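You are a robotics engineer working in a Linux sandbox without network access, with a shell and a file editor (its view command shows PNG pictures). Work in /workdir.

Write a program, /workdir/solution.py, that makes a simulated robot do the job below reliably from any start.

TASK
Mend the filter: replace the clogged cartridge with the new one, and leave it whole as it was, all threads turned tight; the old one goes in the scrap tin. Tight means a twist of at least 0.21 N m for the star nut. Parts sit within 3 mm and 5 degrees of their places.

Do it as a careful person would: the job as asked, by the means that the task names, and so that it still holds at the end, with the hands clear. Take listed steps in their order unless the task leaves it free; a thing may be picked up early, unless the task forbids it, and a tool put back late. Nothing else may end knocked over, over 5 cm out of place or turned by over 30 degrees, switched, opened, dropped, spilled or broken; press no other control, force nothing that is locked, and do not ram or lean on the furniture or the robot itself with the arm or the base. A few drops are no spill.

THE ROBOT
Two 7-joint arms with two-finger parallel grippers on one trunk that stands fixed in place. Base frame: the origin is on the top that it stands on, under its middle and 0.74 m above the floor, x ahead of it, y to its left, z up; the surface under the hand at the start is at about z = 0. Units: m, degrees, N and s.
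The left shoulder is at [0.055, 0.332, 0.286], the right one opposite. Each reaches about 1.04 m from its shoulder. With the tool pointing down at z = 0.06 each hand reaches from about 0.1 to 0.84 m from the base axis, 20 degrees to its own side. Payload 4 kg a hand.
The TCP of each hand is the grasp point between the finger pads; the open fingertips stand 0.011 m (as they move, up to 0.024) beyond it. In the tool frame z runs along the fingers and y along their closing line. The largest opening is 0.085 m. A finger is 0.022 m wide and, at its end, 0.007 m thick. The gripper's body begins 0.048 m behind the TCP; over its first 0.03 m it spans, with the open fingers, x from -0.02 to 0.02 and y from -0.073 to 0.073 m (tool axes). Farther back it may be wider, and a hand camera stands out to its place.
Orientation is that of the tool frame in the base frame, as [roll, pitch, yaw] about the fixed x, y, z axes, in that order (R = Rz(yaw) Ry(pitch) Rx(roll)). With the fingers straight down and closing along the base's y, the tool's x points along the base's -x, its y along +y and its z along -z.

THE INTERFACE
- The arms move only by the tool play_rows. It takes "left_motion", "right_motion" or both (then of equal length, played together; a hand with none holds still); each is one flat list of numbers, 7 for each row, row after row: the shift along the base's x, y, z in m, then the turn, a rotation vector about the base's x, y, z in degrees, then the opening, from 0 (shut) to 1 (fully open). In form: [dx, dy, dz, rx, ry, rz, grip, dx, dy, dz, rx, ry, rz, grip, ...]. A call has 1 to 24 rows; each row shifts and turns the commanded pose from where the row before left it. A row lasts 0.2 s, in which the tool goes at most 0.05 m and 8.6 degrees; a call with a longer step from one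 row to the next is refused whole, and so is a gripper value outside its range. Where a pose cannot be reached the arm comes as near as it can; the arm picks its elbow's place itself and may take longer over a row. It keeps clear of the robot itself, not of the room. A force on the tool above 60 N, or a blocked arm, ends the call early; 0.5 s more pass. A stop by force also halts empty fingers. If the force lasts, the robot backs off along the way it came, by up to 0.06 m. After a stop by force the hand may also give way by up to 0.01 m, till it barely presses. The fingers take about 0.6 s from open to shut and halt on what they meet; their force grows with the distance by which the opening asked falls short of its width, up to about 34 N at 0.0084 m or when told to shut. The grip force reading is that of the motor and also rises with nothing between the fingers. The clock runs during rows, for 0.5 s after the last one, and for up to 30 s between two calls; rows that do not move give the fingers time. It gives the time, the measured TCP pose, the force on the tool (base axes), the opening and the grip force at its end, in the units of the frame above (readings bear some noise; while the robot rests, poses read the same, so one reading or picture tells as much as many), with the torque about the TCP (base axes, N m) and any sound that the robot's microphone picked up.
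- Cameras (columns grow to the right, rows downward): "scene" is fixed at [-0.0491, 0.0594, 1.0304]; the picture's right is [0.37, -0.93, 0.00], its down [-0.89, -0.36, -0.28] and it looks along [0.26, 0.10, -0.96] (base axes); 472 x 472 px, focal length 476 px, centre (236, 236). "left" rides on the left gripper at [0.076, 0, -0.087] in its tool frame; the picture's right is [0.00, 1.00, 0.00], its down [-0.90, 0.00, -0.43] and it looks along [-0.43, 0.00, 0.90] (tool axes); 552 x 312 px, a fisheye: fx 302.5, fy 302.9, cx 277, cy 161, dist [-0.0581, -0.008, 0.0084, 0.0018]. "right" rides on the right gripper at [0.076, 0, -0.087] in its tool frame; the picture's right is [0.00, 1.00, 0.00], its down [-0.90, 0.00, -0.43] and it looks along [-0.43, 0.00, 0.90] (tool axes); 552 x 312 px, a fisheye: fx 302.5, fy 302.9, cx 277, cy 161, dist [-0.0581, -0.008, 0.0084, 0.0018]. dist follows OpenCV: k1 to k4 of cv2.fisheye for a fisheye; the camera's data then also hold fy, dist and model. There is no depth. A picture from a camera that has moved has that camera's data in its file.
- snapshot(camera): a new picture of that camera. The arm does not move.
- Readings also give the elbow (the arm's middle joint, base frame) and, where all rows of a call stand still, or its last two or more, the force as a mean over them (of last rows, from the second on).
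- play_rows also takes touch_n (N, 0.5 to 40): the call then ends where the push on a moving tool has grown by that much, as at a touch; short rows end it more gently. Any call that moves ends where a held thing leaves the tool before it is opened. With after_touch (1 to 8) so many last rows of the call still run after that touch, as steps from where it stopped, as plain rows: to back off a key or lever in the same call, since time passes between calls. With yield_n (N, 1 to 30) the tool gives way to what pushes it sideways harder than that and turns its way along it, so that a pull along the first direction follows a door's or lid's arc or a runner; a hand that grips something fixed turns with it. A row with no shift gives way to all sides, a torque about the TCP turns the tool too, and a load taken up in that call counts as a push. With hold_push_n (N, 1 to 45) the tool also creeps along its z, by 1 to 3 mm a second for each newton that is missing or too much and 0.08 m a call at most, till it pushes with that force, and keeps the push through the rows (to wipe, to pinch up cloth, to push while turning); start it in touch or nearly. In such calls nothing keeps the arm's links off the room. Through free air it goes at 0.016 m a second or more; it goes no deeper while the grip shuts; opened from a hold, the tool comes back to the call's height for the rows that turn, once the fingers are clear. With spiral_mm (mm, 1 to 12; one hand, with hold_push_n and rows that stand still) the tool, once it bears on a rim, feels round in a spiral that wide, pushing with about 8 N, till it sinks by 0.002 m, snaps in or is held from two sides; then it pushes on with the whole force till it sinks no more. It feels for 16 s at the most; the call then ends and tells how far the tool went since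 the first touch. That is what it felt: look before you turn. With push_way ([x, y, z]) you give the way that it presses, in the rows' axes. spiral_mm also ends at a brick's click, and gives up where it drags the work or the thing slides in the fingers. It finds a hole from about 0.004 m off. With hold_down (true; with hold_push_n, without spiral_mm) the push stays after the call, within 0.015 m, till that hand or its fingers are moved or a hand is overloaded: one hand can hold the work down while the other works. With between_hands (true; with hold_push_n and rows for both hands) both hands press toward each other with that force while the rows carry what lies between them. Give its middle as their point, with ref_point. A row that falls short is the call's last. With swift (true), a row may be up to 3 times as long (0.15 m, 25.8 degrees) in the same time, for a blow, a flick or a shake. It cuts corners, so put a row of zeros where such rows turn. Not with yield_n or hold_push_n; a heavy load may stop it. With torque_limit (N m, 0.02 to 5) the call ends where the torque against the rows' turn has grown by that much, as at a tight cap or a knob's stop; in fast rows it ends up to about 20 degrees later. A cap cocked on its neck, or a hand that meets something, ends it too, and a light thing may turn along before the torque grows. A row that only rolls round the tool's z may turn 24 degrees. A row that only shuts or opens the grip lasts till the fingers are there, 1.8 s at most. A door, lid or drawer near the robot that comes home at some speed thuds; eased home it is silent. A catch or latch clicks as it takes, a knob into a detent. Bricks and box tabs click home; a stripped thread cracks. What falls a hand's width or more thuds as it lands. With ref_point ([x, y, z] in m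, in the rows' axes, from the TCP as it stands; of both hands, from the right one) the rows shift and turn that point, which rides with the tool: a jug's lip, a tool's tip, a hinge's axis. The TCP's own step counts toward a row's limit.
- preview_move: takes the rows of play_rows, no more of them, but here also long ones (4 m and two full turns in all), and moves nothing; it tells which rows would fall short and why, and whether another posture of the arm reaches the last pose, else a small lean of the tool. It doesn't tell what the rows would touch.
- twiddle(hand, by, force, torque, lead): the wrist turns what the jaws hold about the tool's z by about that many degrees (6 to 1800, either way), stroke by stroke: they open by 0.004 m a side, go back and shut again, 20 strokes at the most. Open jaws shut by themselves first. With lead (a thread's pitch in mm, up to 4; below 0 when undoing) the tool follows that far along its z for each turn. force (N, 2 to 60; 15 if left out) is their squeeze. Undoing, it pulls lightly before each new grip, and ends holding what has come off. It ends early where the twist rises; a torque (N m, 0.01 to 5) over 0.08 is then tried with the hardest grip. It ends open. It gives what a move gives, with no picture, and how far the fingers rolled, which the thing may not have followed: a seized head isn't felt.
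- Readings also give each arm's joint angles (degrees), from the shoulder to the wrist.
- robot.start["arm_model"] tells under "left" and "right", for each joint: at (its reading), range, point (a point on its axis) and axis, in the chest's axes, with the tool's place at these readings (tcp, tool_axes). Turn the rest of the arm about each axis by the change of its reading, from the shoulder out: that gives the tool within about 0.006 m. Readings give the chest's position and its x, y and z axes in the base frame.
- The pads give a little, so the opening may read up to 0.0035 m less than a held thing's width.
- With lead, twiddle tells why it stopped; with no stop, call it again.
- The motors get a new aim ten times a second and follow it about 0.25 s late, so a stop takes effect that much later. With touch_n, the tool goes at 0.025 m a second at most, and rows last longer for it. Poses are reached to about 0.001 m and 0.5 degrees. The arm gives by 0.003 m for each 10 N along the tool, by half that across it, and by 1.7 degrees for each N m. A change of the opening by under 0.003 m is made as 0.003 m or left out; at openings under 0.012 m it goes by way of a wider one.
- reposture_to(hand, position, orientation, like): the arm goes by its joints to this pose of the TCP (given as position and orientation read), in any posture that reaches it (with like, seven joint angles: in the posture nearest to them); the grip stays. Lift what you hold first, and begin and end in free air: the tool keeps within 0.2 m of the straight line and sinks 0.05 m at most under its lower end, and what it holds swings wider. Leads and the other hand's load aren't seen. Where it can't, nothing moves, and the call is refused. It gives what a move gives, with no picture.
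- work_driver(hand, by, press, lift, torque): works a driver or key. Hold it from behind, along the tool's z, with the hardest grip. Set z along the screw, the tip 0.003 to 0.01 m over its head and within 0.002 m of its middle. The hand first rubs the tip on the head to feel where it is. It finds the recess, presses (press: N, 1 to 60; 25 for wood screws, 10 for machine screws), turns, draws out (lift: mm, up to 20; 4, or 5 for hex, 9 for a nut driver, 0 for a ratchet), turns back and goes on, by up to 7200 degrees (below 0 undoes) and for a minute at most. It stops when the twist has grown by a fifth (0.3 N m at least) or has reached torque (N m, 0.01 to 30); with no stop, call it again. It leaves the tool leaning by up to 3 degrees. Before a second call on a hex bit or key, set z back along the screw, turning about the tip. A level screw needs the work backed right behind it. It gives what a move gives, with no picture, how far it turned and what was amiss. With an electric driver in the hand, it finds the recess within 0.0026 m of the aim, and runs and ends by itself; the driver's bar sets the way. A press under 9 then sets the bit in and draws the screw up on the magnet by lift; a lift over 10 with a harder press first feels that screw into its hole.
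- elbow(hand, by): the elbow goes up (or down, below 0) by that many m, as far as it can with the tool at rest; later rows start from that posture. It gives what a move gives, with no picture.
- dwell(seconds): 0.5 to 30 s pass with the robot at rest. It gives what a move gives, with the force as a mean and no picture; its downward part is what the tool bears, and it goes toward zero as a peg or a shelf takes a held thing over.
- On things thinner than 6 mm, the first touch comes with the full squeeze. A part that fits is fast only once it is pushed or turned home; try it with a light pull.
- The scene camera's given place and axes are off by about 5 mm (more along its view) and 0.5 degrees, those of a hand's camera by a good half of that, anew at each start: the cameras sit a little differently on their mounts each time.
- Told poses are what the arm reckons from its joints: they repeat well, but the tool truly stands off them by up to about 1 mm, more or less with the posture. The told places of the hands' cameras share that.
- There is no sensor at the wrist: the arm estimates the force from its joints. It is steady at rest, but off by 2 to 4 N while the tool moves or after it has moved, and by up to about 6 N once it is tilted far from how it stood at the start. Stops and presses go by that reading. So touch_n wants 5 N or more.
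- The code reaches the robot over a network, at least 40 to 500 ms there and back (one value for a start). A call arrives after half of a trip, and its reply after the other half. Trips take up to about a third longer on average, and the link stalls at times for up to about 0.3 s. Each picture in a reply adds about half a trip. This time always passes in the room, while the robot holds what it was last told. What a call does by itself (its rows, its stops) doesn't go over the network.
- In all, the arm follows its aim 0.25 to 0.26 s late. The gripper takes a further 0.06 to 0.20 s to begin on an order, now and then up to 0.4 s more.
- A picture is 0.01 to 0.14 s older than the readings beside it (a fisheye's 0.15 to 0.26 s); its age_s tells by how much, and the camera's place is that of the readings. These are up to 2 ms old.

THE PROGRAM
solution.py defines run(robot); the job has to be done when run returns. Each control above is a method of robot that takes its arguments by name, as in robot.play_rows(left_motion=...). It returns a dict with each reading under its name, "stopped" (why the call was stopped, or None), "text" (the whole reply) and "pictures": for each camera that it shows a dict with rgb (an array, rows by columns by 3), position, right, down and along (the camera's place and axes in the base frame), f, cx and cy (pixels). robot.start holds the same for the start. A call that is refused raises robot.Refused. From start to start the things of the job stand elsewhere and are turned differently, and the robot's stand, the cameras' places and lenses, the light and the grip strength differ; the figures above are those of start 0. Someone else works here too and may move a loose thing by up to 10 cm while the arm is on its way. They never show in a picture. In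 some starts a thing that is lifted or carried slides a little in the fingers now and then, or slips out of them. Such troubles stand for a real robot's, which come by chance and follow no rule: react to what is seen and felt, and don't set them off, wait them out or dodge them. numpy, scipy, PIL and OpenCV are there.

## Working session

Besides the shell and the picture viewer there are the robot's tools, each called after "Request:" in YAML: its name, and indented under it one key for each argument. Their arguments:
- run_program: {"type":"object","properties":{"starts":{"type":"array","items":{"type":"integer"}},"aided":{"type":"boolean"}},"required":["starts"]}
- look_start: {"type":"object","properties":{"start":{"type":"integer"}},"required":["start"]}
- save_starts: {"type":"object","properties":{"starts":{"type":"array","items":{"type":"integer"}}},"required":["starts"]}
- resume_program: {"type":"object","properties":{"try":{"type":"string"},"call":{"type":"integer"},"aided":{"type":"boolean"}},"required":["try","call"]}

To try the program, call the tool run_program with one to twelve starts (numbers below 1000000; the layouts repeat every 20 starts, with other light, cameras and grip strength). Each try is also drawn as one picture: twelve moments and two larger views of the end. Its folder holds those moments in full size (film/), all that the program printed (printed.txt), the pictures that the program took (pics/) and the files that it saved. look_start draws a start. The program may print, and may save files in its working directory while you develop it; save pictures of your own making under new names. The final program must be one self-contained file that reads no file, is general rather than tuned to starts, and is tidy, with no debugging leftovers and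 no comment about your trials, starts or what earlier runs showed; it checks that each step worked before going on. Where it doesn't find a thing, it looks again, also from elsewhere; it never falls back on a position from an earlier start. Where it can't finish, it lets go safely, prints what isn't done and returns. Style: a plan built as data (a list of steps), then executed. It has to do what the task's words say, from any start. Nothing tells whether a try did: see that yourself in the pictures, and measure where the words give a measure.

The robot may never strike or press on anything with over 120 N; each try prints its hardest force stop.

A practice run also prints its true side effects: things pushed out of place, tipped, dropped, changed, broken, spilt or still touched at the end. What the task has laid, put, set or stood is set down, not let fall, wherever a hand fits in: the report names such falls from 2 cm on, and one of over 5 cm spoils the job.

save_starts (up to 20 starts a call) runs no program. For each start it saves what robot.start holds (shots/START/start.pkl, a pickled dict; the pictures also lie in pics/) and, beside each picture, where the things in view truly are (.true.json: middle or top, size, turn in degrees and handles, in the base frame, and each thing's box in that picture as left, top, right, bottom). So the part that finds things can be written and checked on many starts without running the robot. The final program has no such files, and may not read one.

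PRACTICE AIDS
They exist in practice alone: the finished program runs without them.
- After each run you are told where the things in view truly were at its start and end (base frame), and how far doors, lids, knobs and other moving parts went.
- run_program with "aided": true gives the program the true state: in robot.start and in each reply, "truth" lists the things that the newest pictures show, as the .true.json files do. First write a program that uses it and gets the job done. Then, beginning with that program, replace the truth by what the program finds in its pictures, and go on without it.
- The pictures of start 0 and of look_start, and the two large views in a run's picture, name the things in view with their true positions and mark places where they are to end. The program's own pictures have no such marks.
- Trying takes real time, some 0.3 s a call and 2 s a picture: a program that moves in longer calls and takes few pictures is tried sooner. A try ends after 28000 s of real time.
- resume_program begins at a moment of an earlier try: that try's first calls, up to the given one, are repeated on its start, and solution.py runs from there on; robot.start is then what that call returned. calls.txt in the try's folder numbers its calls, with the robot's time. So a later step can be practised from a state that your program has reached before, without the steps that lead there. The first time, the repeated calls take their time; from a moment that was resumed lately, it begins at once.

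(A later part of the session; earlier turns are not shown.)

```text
truly, at the end (base frame, m): new cartridge middle [0.397, -0.256, 0.049], turned -162.0 degrees; clear sleeve middle [0.36, -0.1, 0.087], turned -90.0 degrees; filter head middle [0.36, -0.1, 0.155], turned -90.0 degrees; star nut middle [0.36, -0.042, 0.163], turned -90.0 degrees; star nut middle [0.36, -0.158, 0.163], turned -90.0 degrees; clogged cartridge middle [0.36, -0.1, 0.087], turned -90.0 degrees; flt scrap top [0.304, 0.224, 0.004], turned -65.0 degrees; wine filter leaflet middle [0.585, -0.174, 0.133], turned -101.0 degrees
    new cartridge [([0.377, -0.256, 0.049], -162.0, 0)]
grip t 34.8 [0.3775, -0.2558, 0.1021] [179.9, -0.2, -89.9] F [-0.2, 0.1, 0.1] T 0.0 w 0.04 39.0 stop None  q [36, 23, 30, 126, -20, 35, -82]
up t 37.1 [0.3779, -0.2555, 0.2899] [179.9, -0.2, -90.0] F [0.9, 0.1, -1.2] T 0.02 w 0.04 38.8 stop None  q [45, 4, 35, 106, -2, 70, -100]
    new cartridge [([0.378, -0.256, 0.236], -162.0, 0)]
over t 39.3 [0.3609, -0.1004, 0.2902] [180.0, 0.0, -90.0] F [0.9, 0.6, -0.6] T -0.07 w 0.04 38.7 stop None  q [60, 11, 28, 98, -6, 72, -121]
    new cartridge [([0.361, -0.101, 0.237], -162.0, 0)]
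low t 42.9 [0.3775, -0.2562, 0.1297] [179.9, 0.0, -90.0] F [0.7, 0.4, -0.2] T 0.04 w 0.04 38.4 stop None  q [39, 20, 34, 124, -17, 40, -84]
    new cartridge [([0.378, -0.257, 0.076], -162.0, 0)]
    new cartridge [([0.378, -0.256, 0.049], -162.0, 0)]
grip t 52.7 [0.3764, -0.2563, 0.1017] [179.9, 0.0, -90.0] F [1.0, -0.8, -0.8] T 0.04 w 0.04 38.7 stop None  q [37, 24, 32, 126, -21, 35, -80]
up t 54.3 [0.3765, -0.2565, 0.2901] [179.9, 0.0, -90.0] F [-0.3, 0.1, -1.3] T 0.04 w 0.04 38.8 stop None  q [48, 4, 37, 107, -2, 70, -99]
    new cartridge [([0.377, -0.256, 0.237], -162.0, 1)]
over t 56.5 [0.3604, -0.1015, 0.2904] [179.9, 0.0, -90.1] F [1.1, 0.1, -0.8] T -0.09 w 0.04 38.8 stop None  q [59, 11, 27, 98, -5, 72, -121]
    new cartridge [([0.361, -0.101, 0.238], -162.0, 1)]
low t 60.1 [0.3766, -0.2568, 0.1299] [-180.0, -0.1, -90.0] F [1.5, 0.7, -1.8] T 0.0 w 0.04 38.8 stop None  q [40, 20, 34, 125, -17, 40, -84]
    new cartridge [([0.378, -0.256, 0.077], -162.0, 1)]
    new cartridge [([0.396, -0.256, 0.049], -162.0, 0)]
MOVED [ 0.377 -0.256] [ 0.396 -0.256]
grip t 71.4 [0.3958, -0.2564, 0.1022] [179.9, -0.1, -90.0] F [0.1, -0.7, -0.4] T -0.01 w 0.0396 38.9 stop None  q [36, 26, 32, 123, -22, 37, -79]
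up t 73.1 [0.3962, -0.2562, 0.2909] [-180.0, -0.1, -90.0] F [0.2, 0.6, -2.4] T -0.14 w 0.0396 39.0 stop None  q [46, 7, 38, 104, -4, 71, -96]
    new cartridge [([0.396, -0.256, 0.237], -162.0, 0)]
over t 74.9 [0.3598, -0.0995, 0.2902] [-180.0, 0.0, -90.0] F [0.3, -0.5, -1.4] T 0.07 w 0.0396 38.7 stop None  q [60, 11, 28, 98, -6, 72, -121]
    new cartridge [([0.36, -0.099, 0.236], -162.0, 0)]
low t 78.2 [0.3965, -0.2566, 0.13] [-180.0, 0.0, -90.0] F [0.9, 0.4, 0.2] T 0.02 w 0.0396 38.0 stop None  q [38, 22, 34, 121, -18, 42, -82]
    new cartridge [([0.397, -0.256, 0.076], -162.0, 0)]

start 31: the program ran to its end; ended at 99 s after 59 calls; force stops 0; side effects: none; picture: runs/011_start31/film.png
truly, at the start (base frame, m): new cartridge middle [0.234, -0.242, 0.049], turned 110.0 degrees; clear sleeve middle [0.36, -0.1, 0.087], turned -90.0 degrees; filter head middle [0.36, -0.1, 0.155], turned -90.0 degrees; star nut middle [0.36, -0.042, 0.163], turned -90.0 degrees; star nut middle [0.36, -0.158, 0.163], turned -90.0 degrees; clogged cartridge middle [0.36, -0.1, 0.087], turned -90.0 degrees; flt scrap top [0.228, 0.16, 0.004], turned -79.0 degrees; wine filter leaflet middle [0.564, -0.148, 0.133], turned -106.0 degrees; scrap tin middle [0.228, 0.16, 0.02], turned -79.0 degrees
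truly, at the end (base frame, m): new cartridge middle [0.234, -0.242, 0.049], turned 109.0 degrees; clear sleeve middle [0.36, -0.1, 0.087], turned -90.0 degrees; filter head middle [0.36, -0.1, 0.155], turned -90.0 degrees; star nut middle [0.36, -0.042, 0.163], turned -90.0 degrees; star nut middle [0.36, -0.158, 0.163], turned -90.0 degrees; clogged cartridge middle [0.36, -0.1, 0.087], turned -90.0 degrees; flt scrap top [0.228, 0.16, 0.004], turned -79.0 degrees; wine filter leaflet middle [0.564, -0.148, 0.133], turned -106.0 degrees
    new cartridge [([0.234, -0.242, 0.049], 110.0, 0)]
grip t 39.6 [0.2346, -0.2417, 0.1018] [-180.0, 0.1, -90.0] F [-1.1, -1.3, 0.9] T -0.04 w 0.04 36.5 stop None  q [75, 50, 4, 68, -4, 62, 19]
up t 41.5 [0.234, -0.2418, 0.2903] [-180.0, 0.1, -90.0] F [0.1, -0.9, -1.3] T 0.02 w 0.04 36.1 stop None  q [74, 42, 3, 47, -2, 91, 18]
    new cartridge [([0.234, -0.242, 0.237], 110.0, 0)]
over t 43.8 [0.3595, -0.0993, 0.2903] [179.9, -0.1, -90.1] F [-0.6, -1.8, -0.6] T -0.08 w 0.04 36.4 stop None  q [58, 30, 5, 69, -3, 81, 37]
    new cartridge [([0.36, -0.099, 0.236], 110.0, 0)]
low t 49.1 [0.2347, -0.2417, 0.1302] [-180.0, 0.1, -90.0] F [0.3, -1.2, -1.6] T 0.04 w 0.04 37.2 stop None  q [75, 48, 4, 66, -3, 66, 19]
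    new cartridge [([0.235, -0.242, 0.077], 110.0, 0)]
    new cartridge [([0.234, -0.242, 0.049], 110.0, 0)]
grip t 62.8 [0.2333, -0.2419, 0.1023] [-180.0, 0.0, -90.1] F [0.5, -1.4, 1.2] T 0.04 w 0.04 36.7 stop None  q [74, 49, 2, 68, -2, 62, 18]
up t 64.7 [0.234, -0.2421, 0.2903] [-180.0, 0.0, -90.1] F [0.4, -1.1, 0.9] T 0.0 w 0.04 36.8 stop None  q [74, 42, 3, 47, -2, 91, 18]
    new cartridge [([0.234, -0.242, 0.236], 110.0, 0)]
over t 66.9 [0.3598, -0.0998, 0.2899] [179.9, -0.2, -90.2] F [0.6, -1.6, -0.4] T 0.01 w 0.04 36.7 stop None  q [56, 30, 3, 69, -2, 81, 36]
    new cartridge [([0.36, -0.1, 0.236], 110.0, 0)]
low t 72.3 [0.2338, -0.2421, 0.1296] [-180.0, 0.0, -90.1] F [0.9, -0.3, 0.2] T 0.08 w 0.04 36.5 stop None  q [74, 48, 3, 67, -2, 66, 19]
    new cartridge [([0.234, -0.242, 0.076], 110.0, 0)]
    new cartridge [([0.234, -0.242, 0.049], 110.0, 0)]
grip t 84.6 [0.2343, -0.2416, 0.1022] [-179.9, -0.1, -90.0] F [0.8, -0.7, -0.9] T 0.06 w 0.04 37.0 stop None  q [74, 49, 2, 69, -2, 62, 18]
up t 86.4 [0.2337, -0.2415, 0.2904] [-180.0, -0.1, -90.0] F [-0.1, 0.5, -1.6] T 0.07 w 0.04 36.9 stop None  q [74, 42, 3, 48, -2, 90, 18]
    new cartridge [([0.234, -0.242, 0.237], 110.0, 0)]
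over t 88.7 [0.3599, -0.0997, 0.2907] [180.0, -0.3, -90.1] F [-0.4, -0.8, -0.7] T 0.01 w 0.04 36.8 stop None  q [56, 30, 2, 69, -2, 81, 36]
    new cartridge [([0.36, -0.1, 0.236], 110.0, 0)]
low t 92.6 [0.2346, -0.242, 0.1303] [-179.9, -0.2, -90.0] F [0.2, -0.8, 0.3] T -0.02 w 0.04 37.2 stop None  q [74, 48, 1, 67, -1, 65, 18]
    new cartridge [([0.234, -0.242, 0.076], 110.0, 0)]
```

```bash
cd /workdir; for D in $(ls -d runs/* | tail -12); do echo $D; cat $D/printed.txt | sed 's/ F \[.*\] T [-0-9.]*//;s/ q \[.*//;s/stopped in row [0-9]* (right hand)//;s/; the commanded[^{]*//;s/stop None//;s/new cartridge//' | grep -v '^grip' | awk '/^(up|over|low)/{printf "%s %s %s %s w%s %s", $1,$4,$5,$6,$11, $13 $14 $15 $16 $17 $18; next}{print}' | tr -s ' ' | paste -s -d'|' | cut -c1-1100; done
```

```text
runs/011_start20
 [([0.204, -0.147, 0.049], -167.0, 0)]|up [0.2044, -0.1468, 0.289] w0.0392 [([0.204, -0.147, 0.236], -167.0, 0)]|over [0.31, 0.0501, 0.2892] w0.0392 [([0.31, 0.049, 0.236], -167.0, 0)]|low [0.2042, -0.1465, 0.1291] w0.0392 [([0.204, -0.147, 0.076], -167.0, 1)]| [([0.203, -0.179, 0.049], -167.0, 0)]|MOVED [ 0.204 -0.147] [ 0.203 -0.179]|up [0.203, -0.1789, 0.2912] w0.0392 [([0.203, -0.18, 0.237], -167.0, 0)]|over [0.3108, 0.0504, 0.2914] w0.0392 [([0.311, 0.05, 0.236], -167.0, 0)]|low [0.2035, -0.1788, 0.1307] w0.0392 [([0.203, -0.179, 0.076], -167.0, 0)]| [([0.203, -0.179, 0.049], -167.0, 0)]|up [0.2031, -0.1789, 0.2886] w0.0392 [([0.204, -0.179, 0.235], -167.0, 0)]|over [0.31, 0.0491, 0.2894] w0.0392 [([0.311, 0.049, 0.236], -167.0, 0)]|low [0.2031, -0.1789, 0.1302] w0.0392 [([0.204, -0.179, 0.077], -167.0, 0)]
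runs/011_start21
 [([0.236, -0.272, 0.049], 19.0, 0)]|up [0.2351, -0.2723, 0.2902] w0.04 [([0.236, -0.273, 0.237], 19.0, 0)]|over [0.3592, -0.0012, 0.2895] w0.04 [([0.36, -0.002, 0.236], 19.0, 0)]|low [0.2356, -0.272, 0.1296] w0.04 [([0.236, -0.272, 0.077], 19.0, 0)]| [([0.236, -0.271, 0.049], 19.0, 0)]|up [0.2351, -0.2726, 0.29] w0.04 [([0.236, -0.272, 0.238], 19.0, 1)]|over [0.3597, -0.0006, 0.2899] w0.04 [([0.361, 0.0, 0.237], 19.0, 1)]|low [0.236, -0.272, 0.1306] w0.04 [([0.237, -0.271, 0.078], 19.0, 1)]| [([0.236, -0.277, 0.049], 20.0, 0)]|MOVED [ 0.236 -0.272] [ 0.236 -0.277]|up [0.2354, -0.2771, 0.2896] w0.0396 [([0.235, -0.277, 0.236], 14.0, 0)]|over [0.36, -0.0004, 0.2896] w0.0396 [([0.36, -0.001, 0.236], 14.0, 0)]|low [0.2365, -0.2777, 0.1299] w0.0396 [([0.236, -0.277, 0.076], 14.0, 0)]
runs/011_start22
 [([0.23, -0.132, 0.049], -53.0, 0)]|up [0.2298, -0.1324, 0.2901] w0.0397 [([0.23, -0.132, 0.237], -53.0, 0)]|over [0.3593, 0.0007, 0.2899] w0.0397 [([0.359, 0.001, 0.237], -53.0, 0)]|low [0.2302, -0.131, 0.1298] w0.0397 [([0.23, -0.131, 0.077], -53.0, 0)]| [([0.231, -0.131, 0.049], -53.0, 0)]|up [0.2294, -0.1317, 0.2899] w0.0397 [([0.23, -0.131, 0.236], -53.0, 0)]|over [0.3589, -0.0006, 0.2908] w0.0397 [([0.359, 0.0, 0.237], -53.0, 1)]|low [0.2298, -0.1318, 0.13] w0.0397 [([0.23, -0.132, 0.076], -53.0, 0)]| [([0.231, -0.131, 0.049], -53.0, 0)]|up [0.2289, -0.1329, 0.2896] w0.0397 [([0.229, -0.132, 0.236], -53.0, 1)]|over [0.3595, -0.0004, 0.2897] w0.0397 [([0.36, 0.001, 0.237], -53.0, 1)]|low [0.229, -0.1325, 0.1299] w0.0397 [([0.229, -0.131, 0.077], -53.0, 1)]
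runs/011_start23
 [([0.206, -0.194, 0.049], 177.0, 0)]|up [0.2058, -0.194, 0.2886] w0.0399 [([0.206, -0.194, 0.235], 177.0, 1)]|over [0.3103, -0.1001, 0.2898] w0.0399 [([0.31, -0.1, 0.237], 177.0, 1)]|low [0.2058, -0.1946, 0.13] w0.0399 [([0.206, -0.195, 0.077], 177.0, 1)]| [([0.206, -0.194, 0.049], 177.0, 0)]|up [0.2057, -0.1932, 0.2899] w0.0399 [([0.206, -0.194, 0.236], 177.0, 0)]|over [0.3094, -0.099, 0.2898] w0.0399 [([0.31, -0.1, 0.236], 177.0, 0)]|low [0.2064, -0.1935, 0.1295] w0.0399 [([0.206, -0.194, 0.075], 177.0, 0)]| [([0.205, -0.194, 0.049], 177.0, 0)]|up [0.2063, -0.194, 0.29] w0.0399 [([0.206, -0.194, 0.237], 177.0, 0)]|over [0.3099, -0.0993, 0.2898] w0.0399 [([0.31, -0.099, 0.237], 177.0, 0)]|low [0.2062, -0.1943, 0.1293] w0.0399 [([0.206, -0.194, 0.076], 177.0, 0)]
runs/011_start24
 [([0.453, 0.032, 0.049], 68.0, 0)]|up [0.4527, 0.0323, 0.2884] w0.0 [([0.454, 0.032, 0.049], 68.0, 0)]
runs/011_start25
 [([0.37, -0.118, 0.049], 159.0, 0)]|up [0.3703, -0.118, 0.2893] w0.04 [([0.371, -0.118, 0.235], 159.0, 0)]|over [0.3599, 0.1011, 0.2885] w0.04 [([0.361, 0.1, 0.235], 159.0, 0)]|low [0.3699, -0.1167, 0.1298] w0.0396 [([0.371, -0.117, 0.076], 164.0, 0)]| [([0.371, -0.118, 0.049], 164.0, 0)]|up [0.37, -0.1183, 0.2905] w0.0396 [([0.37, -0.117, 0.237], 164.0, 1)]|over [0.3595, 0.0999, 0.2892] w0.0396 [([0.36, 0.101, 0.237], 164.0, 1)]|low [0.3695, -0.1178, 0.1296] w0.0396 [([0.371, -0.118, 0.077], 164.0, 1)]| [([0.37, -0.117, 0.049], 164.0, 0)]|up [0.37, -0.1189, 0.2906] w0.0396 [([0.371, -0.118, 0.237], 164.0, 1)]|over [0.3602, 0.0979, 0.2898] w0.0392 [([0.358, 0.098, 0.238], 168.0, 0)]|low [0.3696, -0.1188, 0.1303] w0.0392 [([0.368, -0.119, 0.078], 168.0, 0)]
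runs/011_start26
 [([0.357, -0.335, 0.049], 169.0, 0)]|up [0.3557, -0.3357, 0.2908] w0.0391 [([0.357, -0.336, 0.237], 169.0, 1)]|over [0.3592, -0.0014, 0.2898] w0.0391 [([0.36, -0.002, 0.236], 169.0, 1)]|low [0.3557, -0.3362, 0.1298] w0.0391 [([0.357, -0.336, 0.076], 169.0, 1)]| [([0.358, -0.336, 0.049], 169.0, 0)]|up [0.3565, -0.3353, 0.291] w0.0391 [([0.358, -0.336, 0.238], 169.0, 0)]|over [0.3592, -0.0001, 0.2895] w0.0391 [([0.361, -0.001, 0.236], 169.0, 0)]|low [0.3571, -0.3355, 0.13] w0.0391 [([0.358, -0.336, 0.077], 169.0, 0)]| [([0.358, -0.335, 0.049], 169.0, 0)]|up [0.3563, -0.3359, 0.2903] w0.0391 [([0.358, -0.336, 0.237], 169.0, 0)]|over [0.3592, 0.0002, 0.29] w0.0391 [([0.361, 0.0, 0.236], 169.0, 0)]|low [0.3563, -0.3356, 0.1302] w0.0391 [([0.358, -0.336, 0.077], 169.0, 0)]
runs/011_start27
 [([0.443, -0.251, 0.049], -138.0, 0)]|up [0.443, -0.2512, 0.2897] w0.04 [([0.443, -0.251, 0.237], -138.0, 0)]|over [0.3097, 0.05, 0.2887] w0.04 [([0.309, 0.05, 0.236], -138.0, 0)]|low [0.4433, -0.2515, 0.1291] w0.04 [([0.443, -0.251, 0.076], -138.0, 0)]| [([0.443, -0.251, 0.049], -138.0, 0)]|up [0.4432, -0.2512, 0.2905] w0.04 [([0.444, -0.251, 0.237], -138.0, 0)]|over [0.3099, 0.0496, 0.2896] w0.04 [([0.31, 0.05, 0.236], -138.0, 1)]|low [0.4433, -0.251, 0.1296] w0.04 [([0.444, -0.251, 0.077], -138.0, 0)]| [([0.444, -0.251, 0.049], -138.0, 0)]|up [0.4424, -0.2513, 0.2904] w0.04 [([0.443, -0.251, 0.237], -138.0, 1)]|over [0.3094, 0.0498, 0.2905] w0.04 [([0.309, 0.05, 0.237], -138.0, 1)]|low [0.4424, -0.2509, 0.1304] w0.04 [([0.443, -0.251, 0.076], -138.0, 1)]
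runs/011_start28
 [([0.224, -0.165, 0.049], 146.0, 0)]|up [0.2239, -0.165, 0.2899] w0.0393 [([0.224, -0.164, 0.238], 148.0, 0)]|over [0.36, -0.1007, 0.2891] w0.0393 [([0.36, -0.098, 0.237], 147.0, 0)]|low [0.2241, -0.1652, 0.1285] w0.0393 [([0.224, -0.164, 0.077], 147.0, 0)]| [([0.224, -0.163, 0.049], 147.0, 0)]|up [0.224, -0.1644, 0.2905] w0.0393 [([0.224, -0.163, 0.237], 147.0, 0)]|over [0.3596, -0.1002, 0.2892] w0.0393 [([0.36, -0.098, 0.236], 147.0, 1)]|low [0.2237, -0.1648, 0.1304] w0.0393 [([0.224, -0.163, 0.076], 147.0, 1)]| [([0.225, -0.163, 0.049], 147.0, 0)]|up [0.2237, -0.1651, 0.29] w0.0393 [([0.224, -0.162, 0.236], 147.0, 0)]|over [0.36, -0.1002, 0.2902] w0.0393 [([0.36, -0.098, 0.236], 147.0, 0)]|low [0.2247, -0.1649, 0.1307] w0.0393 [([0.225, -0.162, 0.076], 147.0, 0)]
runs/011_start29
 [([0.297, -0.189, 0.049], 128.0, 0)]|up [0.2974, -0.189, 0.2897] w0.0396 [([0.298, -0.189, 0.237], 128.0, 0)]|over [0.3596, 0.0504, 0.2887] w0.0396 [([0.36, 0.05, 0.236], 128.0, 0)]|low [0.2977, -0.1884, 0.129] w0.0396 [([0.298, -0.188, 0.076], 128.0, 0)]| [([0.296, -0.218, 0.049], 130.0, 0)]|MOVED [ 0.297 -0.189] [ 0.296 -0.218]|up [0.2955, -0.2182, 0.2901] w0.0396 [([0.296, -0.218, 0.237], 130.0, 0)]|over [0.3592, 0.0491, 0.2898] w0.0396 [([0.359, 0.049, 0.236], 130.0, 0)]|low [0.2956, -0.2181, 0.1296] w0.0396 [([0.296, -0.218, 0.076], 126.0, 0)]| [([0.296, -0.218, 0.049], 126.0, 0)]|up [0.2957, -0.2194, 0.2901] w0.0396 [([0.296, -0.218, 0.237], 126.0, 1)]|over [0.3595, 0.0488, 0.2901] w0.0396 [([0.359, 0.049, 0.237], 126.0, 1)]|low [0.2962, -0.2181, 0.1301] w0.0396 [([0.295, -0.218, 0.077], 126.0, 1)]
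runs/011_start30
 [([0.377, -0.256, 0.049], -162.0, 0)]|up [0.3779, -0.2555, 0.2899] w0.04 [([0.378, -0.256, 0.236], -162.0, 0)]|over [0.3609, -0.1004, 0.2902] w0.04 [([0.361, -0.101, 0.237], -162.0, 0)]|low [0.3775, -0.2562, 0.1297] w0.04 [([0.378, -0.257, 0.076], -162.0, 0)]| [([0.378, -0.256, 0.049], -162.0, 0)]|up [0.3765, -0.2565, 0.2901] w0.04 [([0.377, -0.256, 0.237], -162.0, 1)]|over [0.3604, -0.1015, 0.2904] w0.04 [([0.361, -0.101, 0.238], -162.0, 1)]|low [0.3766, -0.2568, 0.1299] w0.04 [([0.378, -0.256, 0.077], -162.0, 1)]| [([0.396, -0.256, 0.049], -162.0, 0)]|MOVED [ 0.377 -0.256] [ 0.396 -0.256]|up [0.3962, -0.2562, 0.2909] w0.0396 [([0.396, -0.256, 0.237], -162.0, 0)]|over [0.3598, -0.0995, 0.2902] w0.0396 [([0.36, -0.099, 0.236], -162.0, 0)]|low [0.3965, -0.2566, 0.13] w0.0396 [([0.397, -0.256, 0.076], -162.0, 0)]
runs/011_start31
 [([0.234, -0.242, 0.049], 110.0, 0)]|up [0.234, -0.2418, 0.2903] w0.04 [([0.234, -0.242, 0.237], 110.0, 0)]|over [0.3595, -0.0993, 0.2903] w0.04 [([0.36, -0.099, 0.236], 110.0, 0)]|low [0.2347, -0.2417, 0.1302] w0.04 [([0.235, -0.242, 0.077], 110.0, 0)]| [([0.234, -0.242, 0.049], 110.0, 0)]|up [0.234, -0.2421, 0.2903] w0.04 [([0.234, -0.242, 0.236], 110.0, 0)]|over [0.3598, -0.0998, 0.2899] w0.04 [([0.36, -0.1, 0.236], 110.0, 0)]|low [0.2338, -0.2421, 0.1296] w0.04 [([0.234, -0.242, 0.076], 110.0, 0)]| [([0.234, -0.242, 0.049], 110.0, 0)]|up [0.2337, -0.2415, 0.2904] w0.04 [([0.234, -0.242, 0.237], 110.0, 0)]|over [0.3599, -0.0997, 0.2907] w0.04 [([0.36, -0.1, 0.236], 110.0, 0)]|low [0.2346, -0.242, 0.1303] w0.04 [([0.234, -0.242, 0.076], 110.0, 0)]
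```

```bash
cd /workdir; ls; cat lib0.py lib1.py; cat body.py; cat tmp/showlog.py; cat tmp/mont.py; ls runs runs/011_start24
```

```text
body.py
lib0.py
lib1.py
pics
runs
shots
solution.py
start0
tmp
import numpy as np, cv2, json, pickle, time
from scipy.spatial.transform import Rotation as Rot
DOWN=np.diag([-1.,1.,-1.])
def Rz(a): return Rot.from_euler('z',a,degrees=True).as_matrix()
def Ry(a): return Rot.from_euler('y',a,degrees=True).as_matrix()
def Rx(a): return Rot.from_euler('x',a,degrees=True).as_matrix()
def tip(w): return float(np.interp(w,[0,.021,.029,.038,.047,.059,.068,.0853],[.0242,.0242,.0238,.0227,.0214,.0192,.0169,.0108]))
class A:
    def __init__(s,robot,h):
        s.r=robot; s.h=h; s.last=robot.start; s.g=1. if s.last[h+'_width']>0.08 else (0. if s.last[h+'_finger_force']>10 else s.last[h+'_width']/0.085); s.sync()
    def sync(s): s.p=s.pos(); s.R=s.rot()
    def pos(s): return np.array(s.last[s.h+'_position'],float)
    def rot(s): return Rot.from_euler('xyz',s.last[s.h+'_orientation'],degrees=True).as_matrix()
    def F(s): return np.array(s.last[s.h+'_contact_force'],float)
    def show(s,tag=''):
        l=s.last;h=s.h
        extra={k:v for k,v in l.items() if not k.startswith(('left','right','chest','text','truth','pict','time','stopped'))}
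        print(tag,'t',l['time_s'],l[h+'_position'],l[h+'_orientation'],'F',l[h+'_contact_force'],'T',l[h+'_ft_torque'][2],'w',l[h+'_width'],l[h+'_finger_force'],'stop',l['stopped'],extra or '', 'q', [round(x) for x in l[h+'_joint angles']])
    def rows(s,rows,**k):
        while rows:
            part,rows=rows[:24],rows[24:]
            s.last=s.r.play_rows(**{s.h+'_motion':[float(x) for r in part for x in r]},**k)
            s.g=part[-1][6]
            if s.last['stopped'] or 'hold_push_n' in k or 'yield_n' in k:
                s.sync(); break
            for r in part:
                s.p=s.p+np.array(r[:3]); s.R=Rot.from_rotvec(r[3:6],degrees=True).as_matrix()@s.R
        return s.last
    def line(s,p,R=None,g=None,step=0.04):
        d=np.array(p)-s.p
        rv=np.zeros(3) if R is None else Rot.from_matrix(R@s.R.T).as_rotvec(degrees=True)
        n=int(max(1,np.ceil(np.linalg.norm(d)/step),np.ceil(np.linalg.norm(rv)/8.4)))
        return [[*(d/n),*(rv/n),s.g if g is None else g]]*n
    def go(s,p,R=None,g=None,step=0.04,**k):
        return s.rows(s.line(p,R,g,step),**k)
    def rollrows(s,a,g,step=23.5):
        n=int(np.ceil(abs(a)/step))
        return [[0,0,0,0,0,a/n,g]]*n
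    def grip(s,g): return s.rows([[0,0,0,0,0,0,g]])
    def snap(s,c=None): return s.r.snapshot(camera=c or s.h)
    def truth(s,name,c=None):
        return [(t['centre'],t['yaw'],t['tilt']) for t in s.snap(c)['truth'] if t['name']==name]
LOG=[]
def shot(a,tag):
    r=a.snap(); pic=r['pictures'][a.h]
    LOG.append(dict(tag=tag,hand=a.h,pic=pic,truth=r['truth'],p=a.pos(),R=a.rot(),w=a.last[a.h+'_width']))
    return {(t['name']):t for t in r['truth']}, r['truth']
def rep(tr,name): print('   ',name,[(t['centre'],t['yaw'],t['tilt']) for t in tr if t['name']==name])
def goto(a,p,yaw,g=None,**k):
    cur=a.yaw
    if abs(yaw-cur)>1e-6:
        n=int(max(np.ceil(abs(yaw-cur)/8.4),np.ceil(np.linalg.norm(np.array(p)-a.p)/0.04)))
        d=(np.array(p)-a.p)/n
        fix=Rot.from_matrix(Rz(cur)@DOWN@a.R.T).as_rotvec(degrees=True)
        rows=[[0,0,0,*fix,a.g]]+[[*d,0,0,(yaw-cur)/n,a.g if g is None else g]]*n
        a.yaw=yaw
        return a.rows(rows)
    return a.go(p,Rz(yaw)@DOWN,g,**k)
def nut_off(a,n):
    G=0.5
    goto(a,[*n,0.25],-90,G); shot(a,'nut on rod above')
    a.rows(a.rollrows(-210,G)); a.yaw=-300
    goto(a,[*n,0.1805],-300,step=0.015)
    for i in range(10):
        dz=0.00052 if i<6 else 0.002
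        a.rows([[0,0,0,0,0,0,0]]+[[0,0,dz,0,0,0,0]]+a.rollrows(150,0)+[[0,0,dz,0,0,0,0]]+a.rollrows(150,0)); a.yaw=0; a.show('undo')
        if i>=6:
            z0=a.pos()[2]
            a.rows([[0,0,0.005,0,0,0,0]]); a.show('pull')
            if a.pos()[2]-z0>0.003: break
            a.rows([[0,0,z0-a.p[2],0,0,0,0]])
        a.rows([[0,0,0,0,0,0,G]]+a.rollrows(-300,G))
    goto(a,[*n,0.25],0,step=0.015); rep(shot(a,'nut held')[1],'star nut')
def put(a,xy,yaw,z,g,name,top):
    goto(a,[*xy,a.p[2]],yaw); goto(a,[*xy,z+0.012],yaw); rep(shot(a,name+' held low')[1],name)
    goto(a,[*xy,z-0.005],yaw,step=0.002,touch_n=6); a.show('put')
    a.grip(g); goto(a,[*xy,z+0.03],yaw,step=0.015);rep(shot(a,name+' parked near')[1],name)
    goto(a,[*xy,top],yaw); rep(shot(a,name+' parked')[1],name)
def run(robot):
  try:
    L=A(robot,'left'); a=A(robot,'right'); L.yaw=a.yaw=0
    goto(L,[0.22,0.36,0.42],0); shot(L,'survey')
    goto(a,[0.22,-0.36,0.42],0); t0,_=shot(a,'survey')
    goto(L,[0.24,0.14,0.42],0); t2,_=shot(L,'survey')
    goto(a,[0.24,-0.14,0.42],0); t1,_=shot(a,'survey')
    tr={**t0,**t2,**t1}
    n=np.array(tr['new cartridge']['centre'][:2]); c=np.array(tr['filter head']['centre'][:2])
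    if np.hypot(n[0]-0.06,n[1]+0.33)<0.24:
        goto(a,[0.3,-0.55,0.42],0); a=L; s=1
    else:
        goto(L,[0.25,0.42,0.42],0); s=-1
    for yaw in (0,90*s,180*s):
        goto(a,[*c,0.25],yaw); shot(a,'cal')
    goto(a,[*c,0.3],90*s)
    yaw=0 if abs(n[1]-c[1])>0.16 and n[0]<0.4 else 90*s
    if abs(n[1]-c[1])<0.17 and abs(n[0]-c[0])<0.07: yaw=-90 if n[1]>c[1] else 90
    if yaw*s<0: yaw=270*s
    for k in range(3):
        goto(a,[*n,0.3],yaw,0.8); goto(a,[*n,0.2],yaw)
        t,_=shot(a,'new'); rep(_,'new cartridge')
        if 'new cartridge' not in t or t['new cartridge']['tilt']>10: return
        n2=np.array(t['new cartridge']['centre'][:2])
        if np.linalg.norm(n2-n)>0.005: print('MOVED',n,n2); n=n2; goto(a,[*n,0.2],yaw)
        goto(a,[*n,0.102],yaw,step=0.02); a.grip(0); a.show('grip')
        goto(a,[*n,0.29],yaw); a.show('up'); rep(shot(a,'new held')[1],'new cartridge')
        if a.last[a.h+'_width']<0.02: goto(a,[*n,0.29],yaw,1.); shot(a,'dropped'); return
        goto(a,[*c,0.29],yaw); a.show('over'); rep(shot(a,'new held')[1],'new cartridge')
        if a.last[a.h+'_width']<0.02: goto(a,[*n,0.29],yaw,1.); shot(a,'dropped'); return
        goto(a,[*n,0.29],yaw); goto(a,[*n,0.13],yaw); a.show('low'); rep(shot(a,'new held')[1],'new cartridge')
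        goto(a,[*n,0.095],yaw,step=0.004,touch_n=7); a.grip(0.8)
    goto(a,[*n,0.3],yaw)
  finally:
    pickle.dump(LOG,open('log.pkl','wb'))
import sys,pickle,numpy as np
from PIL import Image, ImageDraw
L=pickle.load(open(sys.argv[1],'rb')); cols=int(sys.argv[2]); sc=float(sys.argv[3]); idx=[int(x) for x in sys.argv[4:]]
if not idx:
    print([(i,l['tag']) for i,l in enumerate(L)]); sys.exit()
w,h=int(552*sc),int(312*sc)
M=Image.new('RGB',(w*cols,h*((len(idx)+cols-1)//cols)))
for k,i in enumerate(idx):
    im=Image.fromarray(L[i]['pic']['rgb']).resize((w,h),Image.LANCZOS)
    ImageDraw.Draw(im).text((3,3),f"{i} {L[i]['tag']}",fill=(255,255,0)); M.paste(im,((k%cols)*w,(k//cols)*h))
M.save('tmp/m.png')
import sys, numpy as np
from PIL import Image, ImageDraw
out=sys.argv[1]; cols=int(sys.argv[2]); sc=float(sys.argv[3]); fs=sys.argv[4:]
ims=[Image.open(f).convert('RGB') for f in fs]
ims=[i.resize((int(i.width*sc),int(i.height*sc)),Image.LANCZOS) for i in ims]
w=max(i.width for i in ims); h=max(i.height for i in ims)
rows=(len(ims)+cols-1)//cols
M=Image.new('RGB',(w*cols,h*rows))
for k,i in enumerate(ims):
    ImageDraw.Draw(i).text((3,3),'/'.join(fs[k].split('/')[-3:]),fill=(255,255,0))
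    M.paste(i,((k%cols)*w,(k//cols)*h))
M.save(out)
runs:
002_start0
003_start0
004_start0
005_start0
006_start0
007_start0
008_start0
009_start0
010_start0
011_start20
011_start21
011_start22
011_start23
011_start24
011_start25
011_start26
011_start27
011_start28
011_start29
011_start30
011_start31

runs/011_start24:
calls.txt
film
film.png
log.pkl
pics
printed.txt
solution.py
```

View /workdir/start0/pics/000_scene.png

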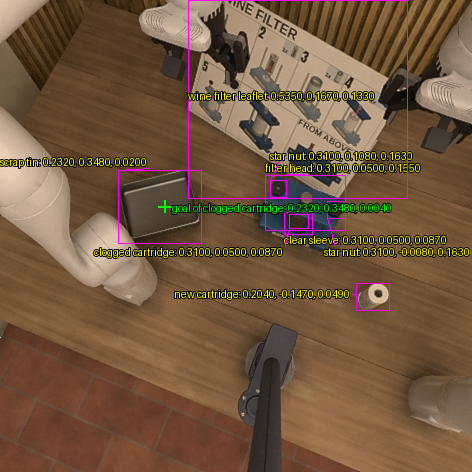

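```bash
cd /workdir; cat runs/011_start24/calls.txt | cut -c1-220; cat runs/011_start24/printed.txt; python tmp/showlog.py runs/011_start24/log.pkl 3 1; python tmp/showlog.py runs/011_start24/log.pkl 3 1 0 1 2 3 4 5 6 7 8
```

```text
1 2.1 s play_rows
2 2.2 s snapshot
3 4.8 s play_rows
4 4.8 s snapshot
5 7.4 s play_rows
6 7.5 s snapshot
7 10.1 s play_rows
8 10.1 s snapshot
9 13.1 s play_rows
10 15.6 s play_rows
11 15.7 s snapshot
12 18.9 s play_rows
13 18.9 s snapshot
14 22.1 s play_rows
15 22.1 s snapshot
16 25.2 s play_rows
17 26.6 s play_rows
18 27.7 s play_rows
19 27.8 s snapshot
20 29.6 s play_rows
21 31.6 s play_rows
22 33.9 s play_rows
23 34.0 s snapshot
24 35.6 s play_rows
25 35.7 s snapshot
    new cartridge [([0.453, 0.032, 0.049], 68.0, 0)]
grip t 31.6 [0.4514, 0.0353, 0.12] [-179.9, -0.3, 90.0] F [0.1, 0.7, -1.0] T 0.03 w 0.0 29.8 stop stopped in row 1 (right hand): the held thing left the tool; the commanded pose is now the measured one  q [50, 41, 12, 84, -10, 56, 55]
up t 33.9 [0.4527, 0.0323, 0.2884] [180.0, -0.1, 90.1] F [1.8, -0.2, -0.5] T -0.05 w 0.0 29.9 stop None  q [50, 32, 14, 66, -8, 82, 53]
    new cartridge [([0.454, 0.032, 0.049], 68.0, 0)]
[(0, 'survey'), (1, 'survey'), (2, 'survey'), (3, 'survey'), (4, 'cal'), (5, 'cal'), (6, 'cal'), (7, 'new'), (8, 'new held'), (9, 'dropped')]
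```

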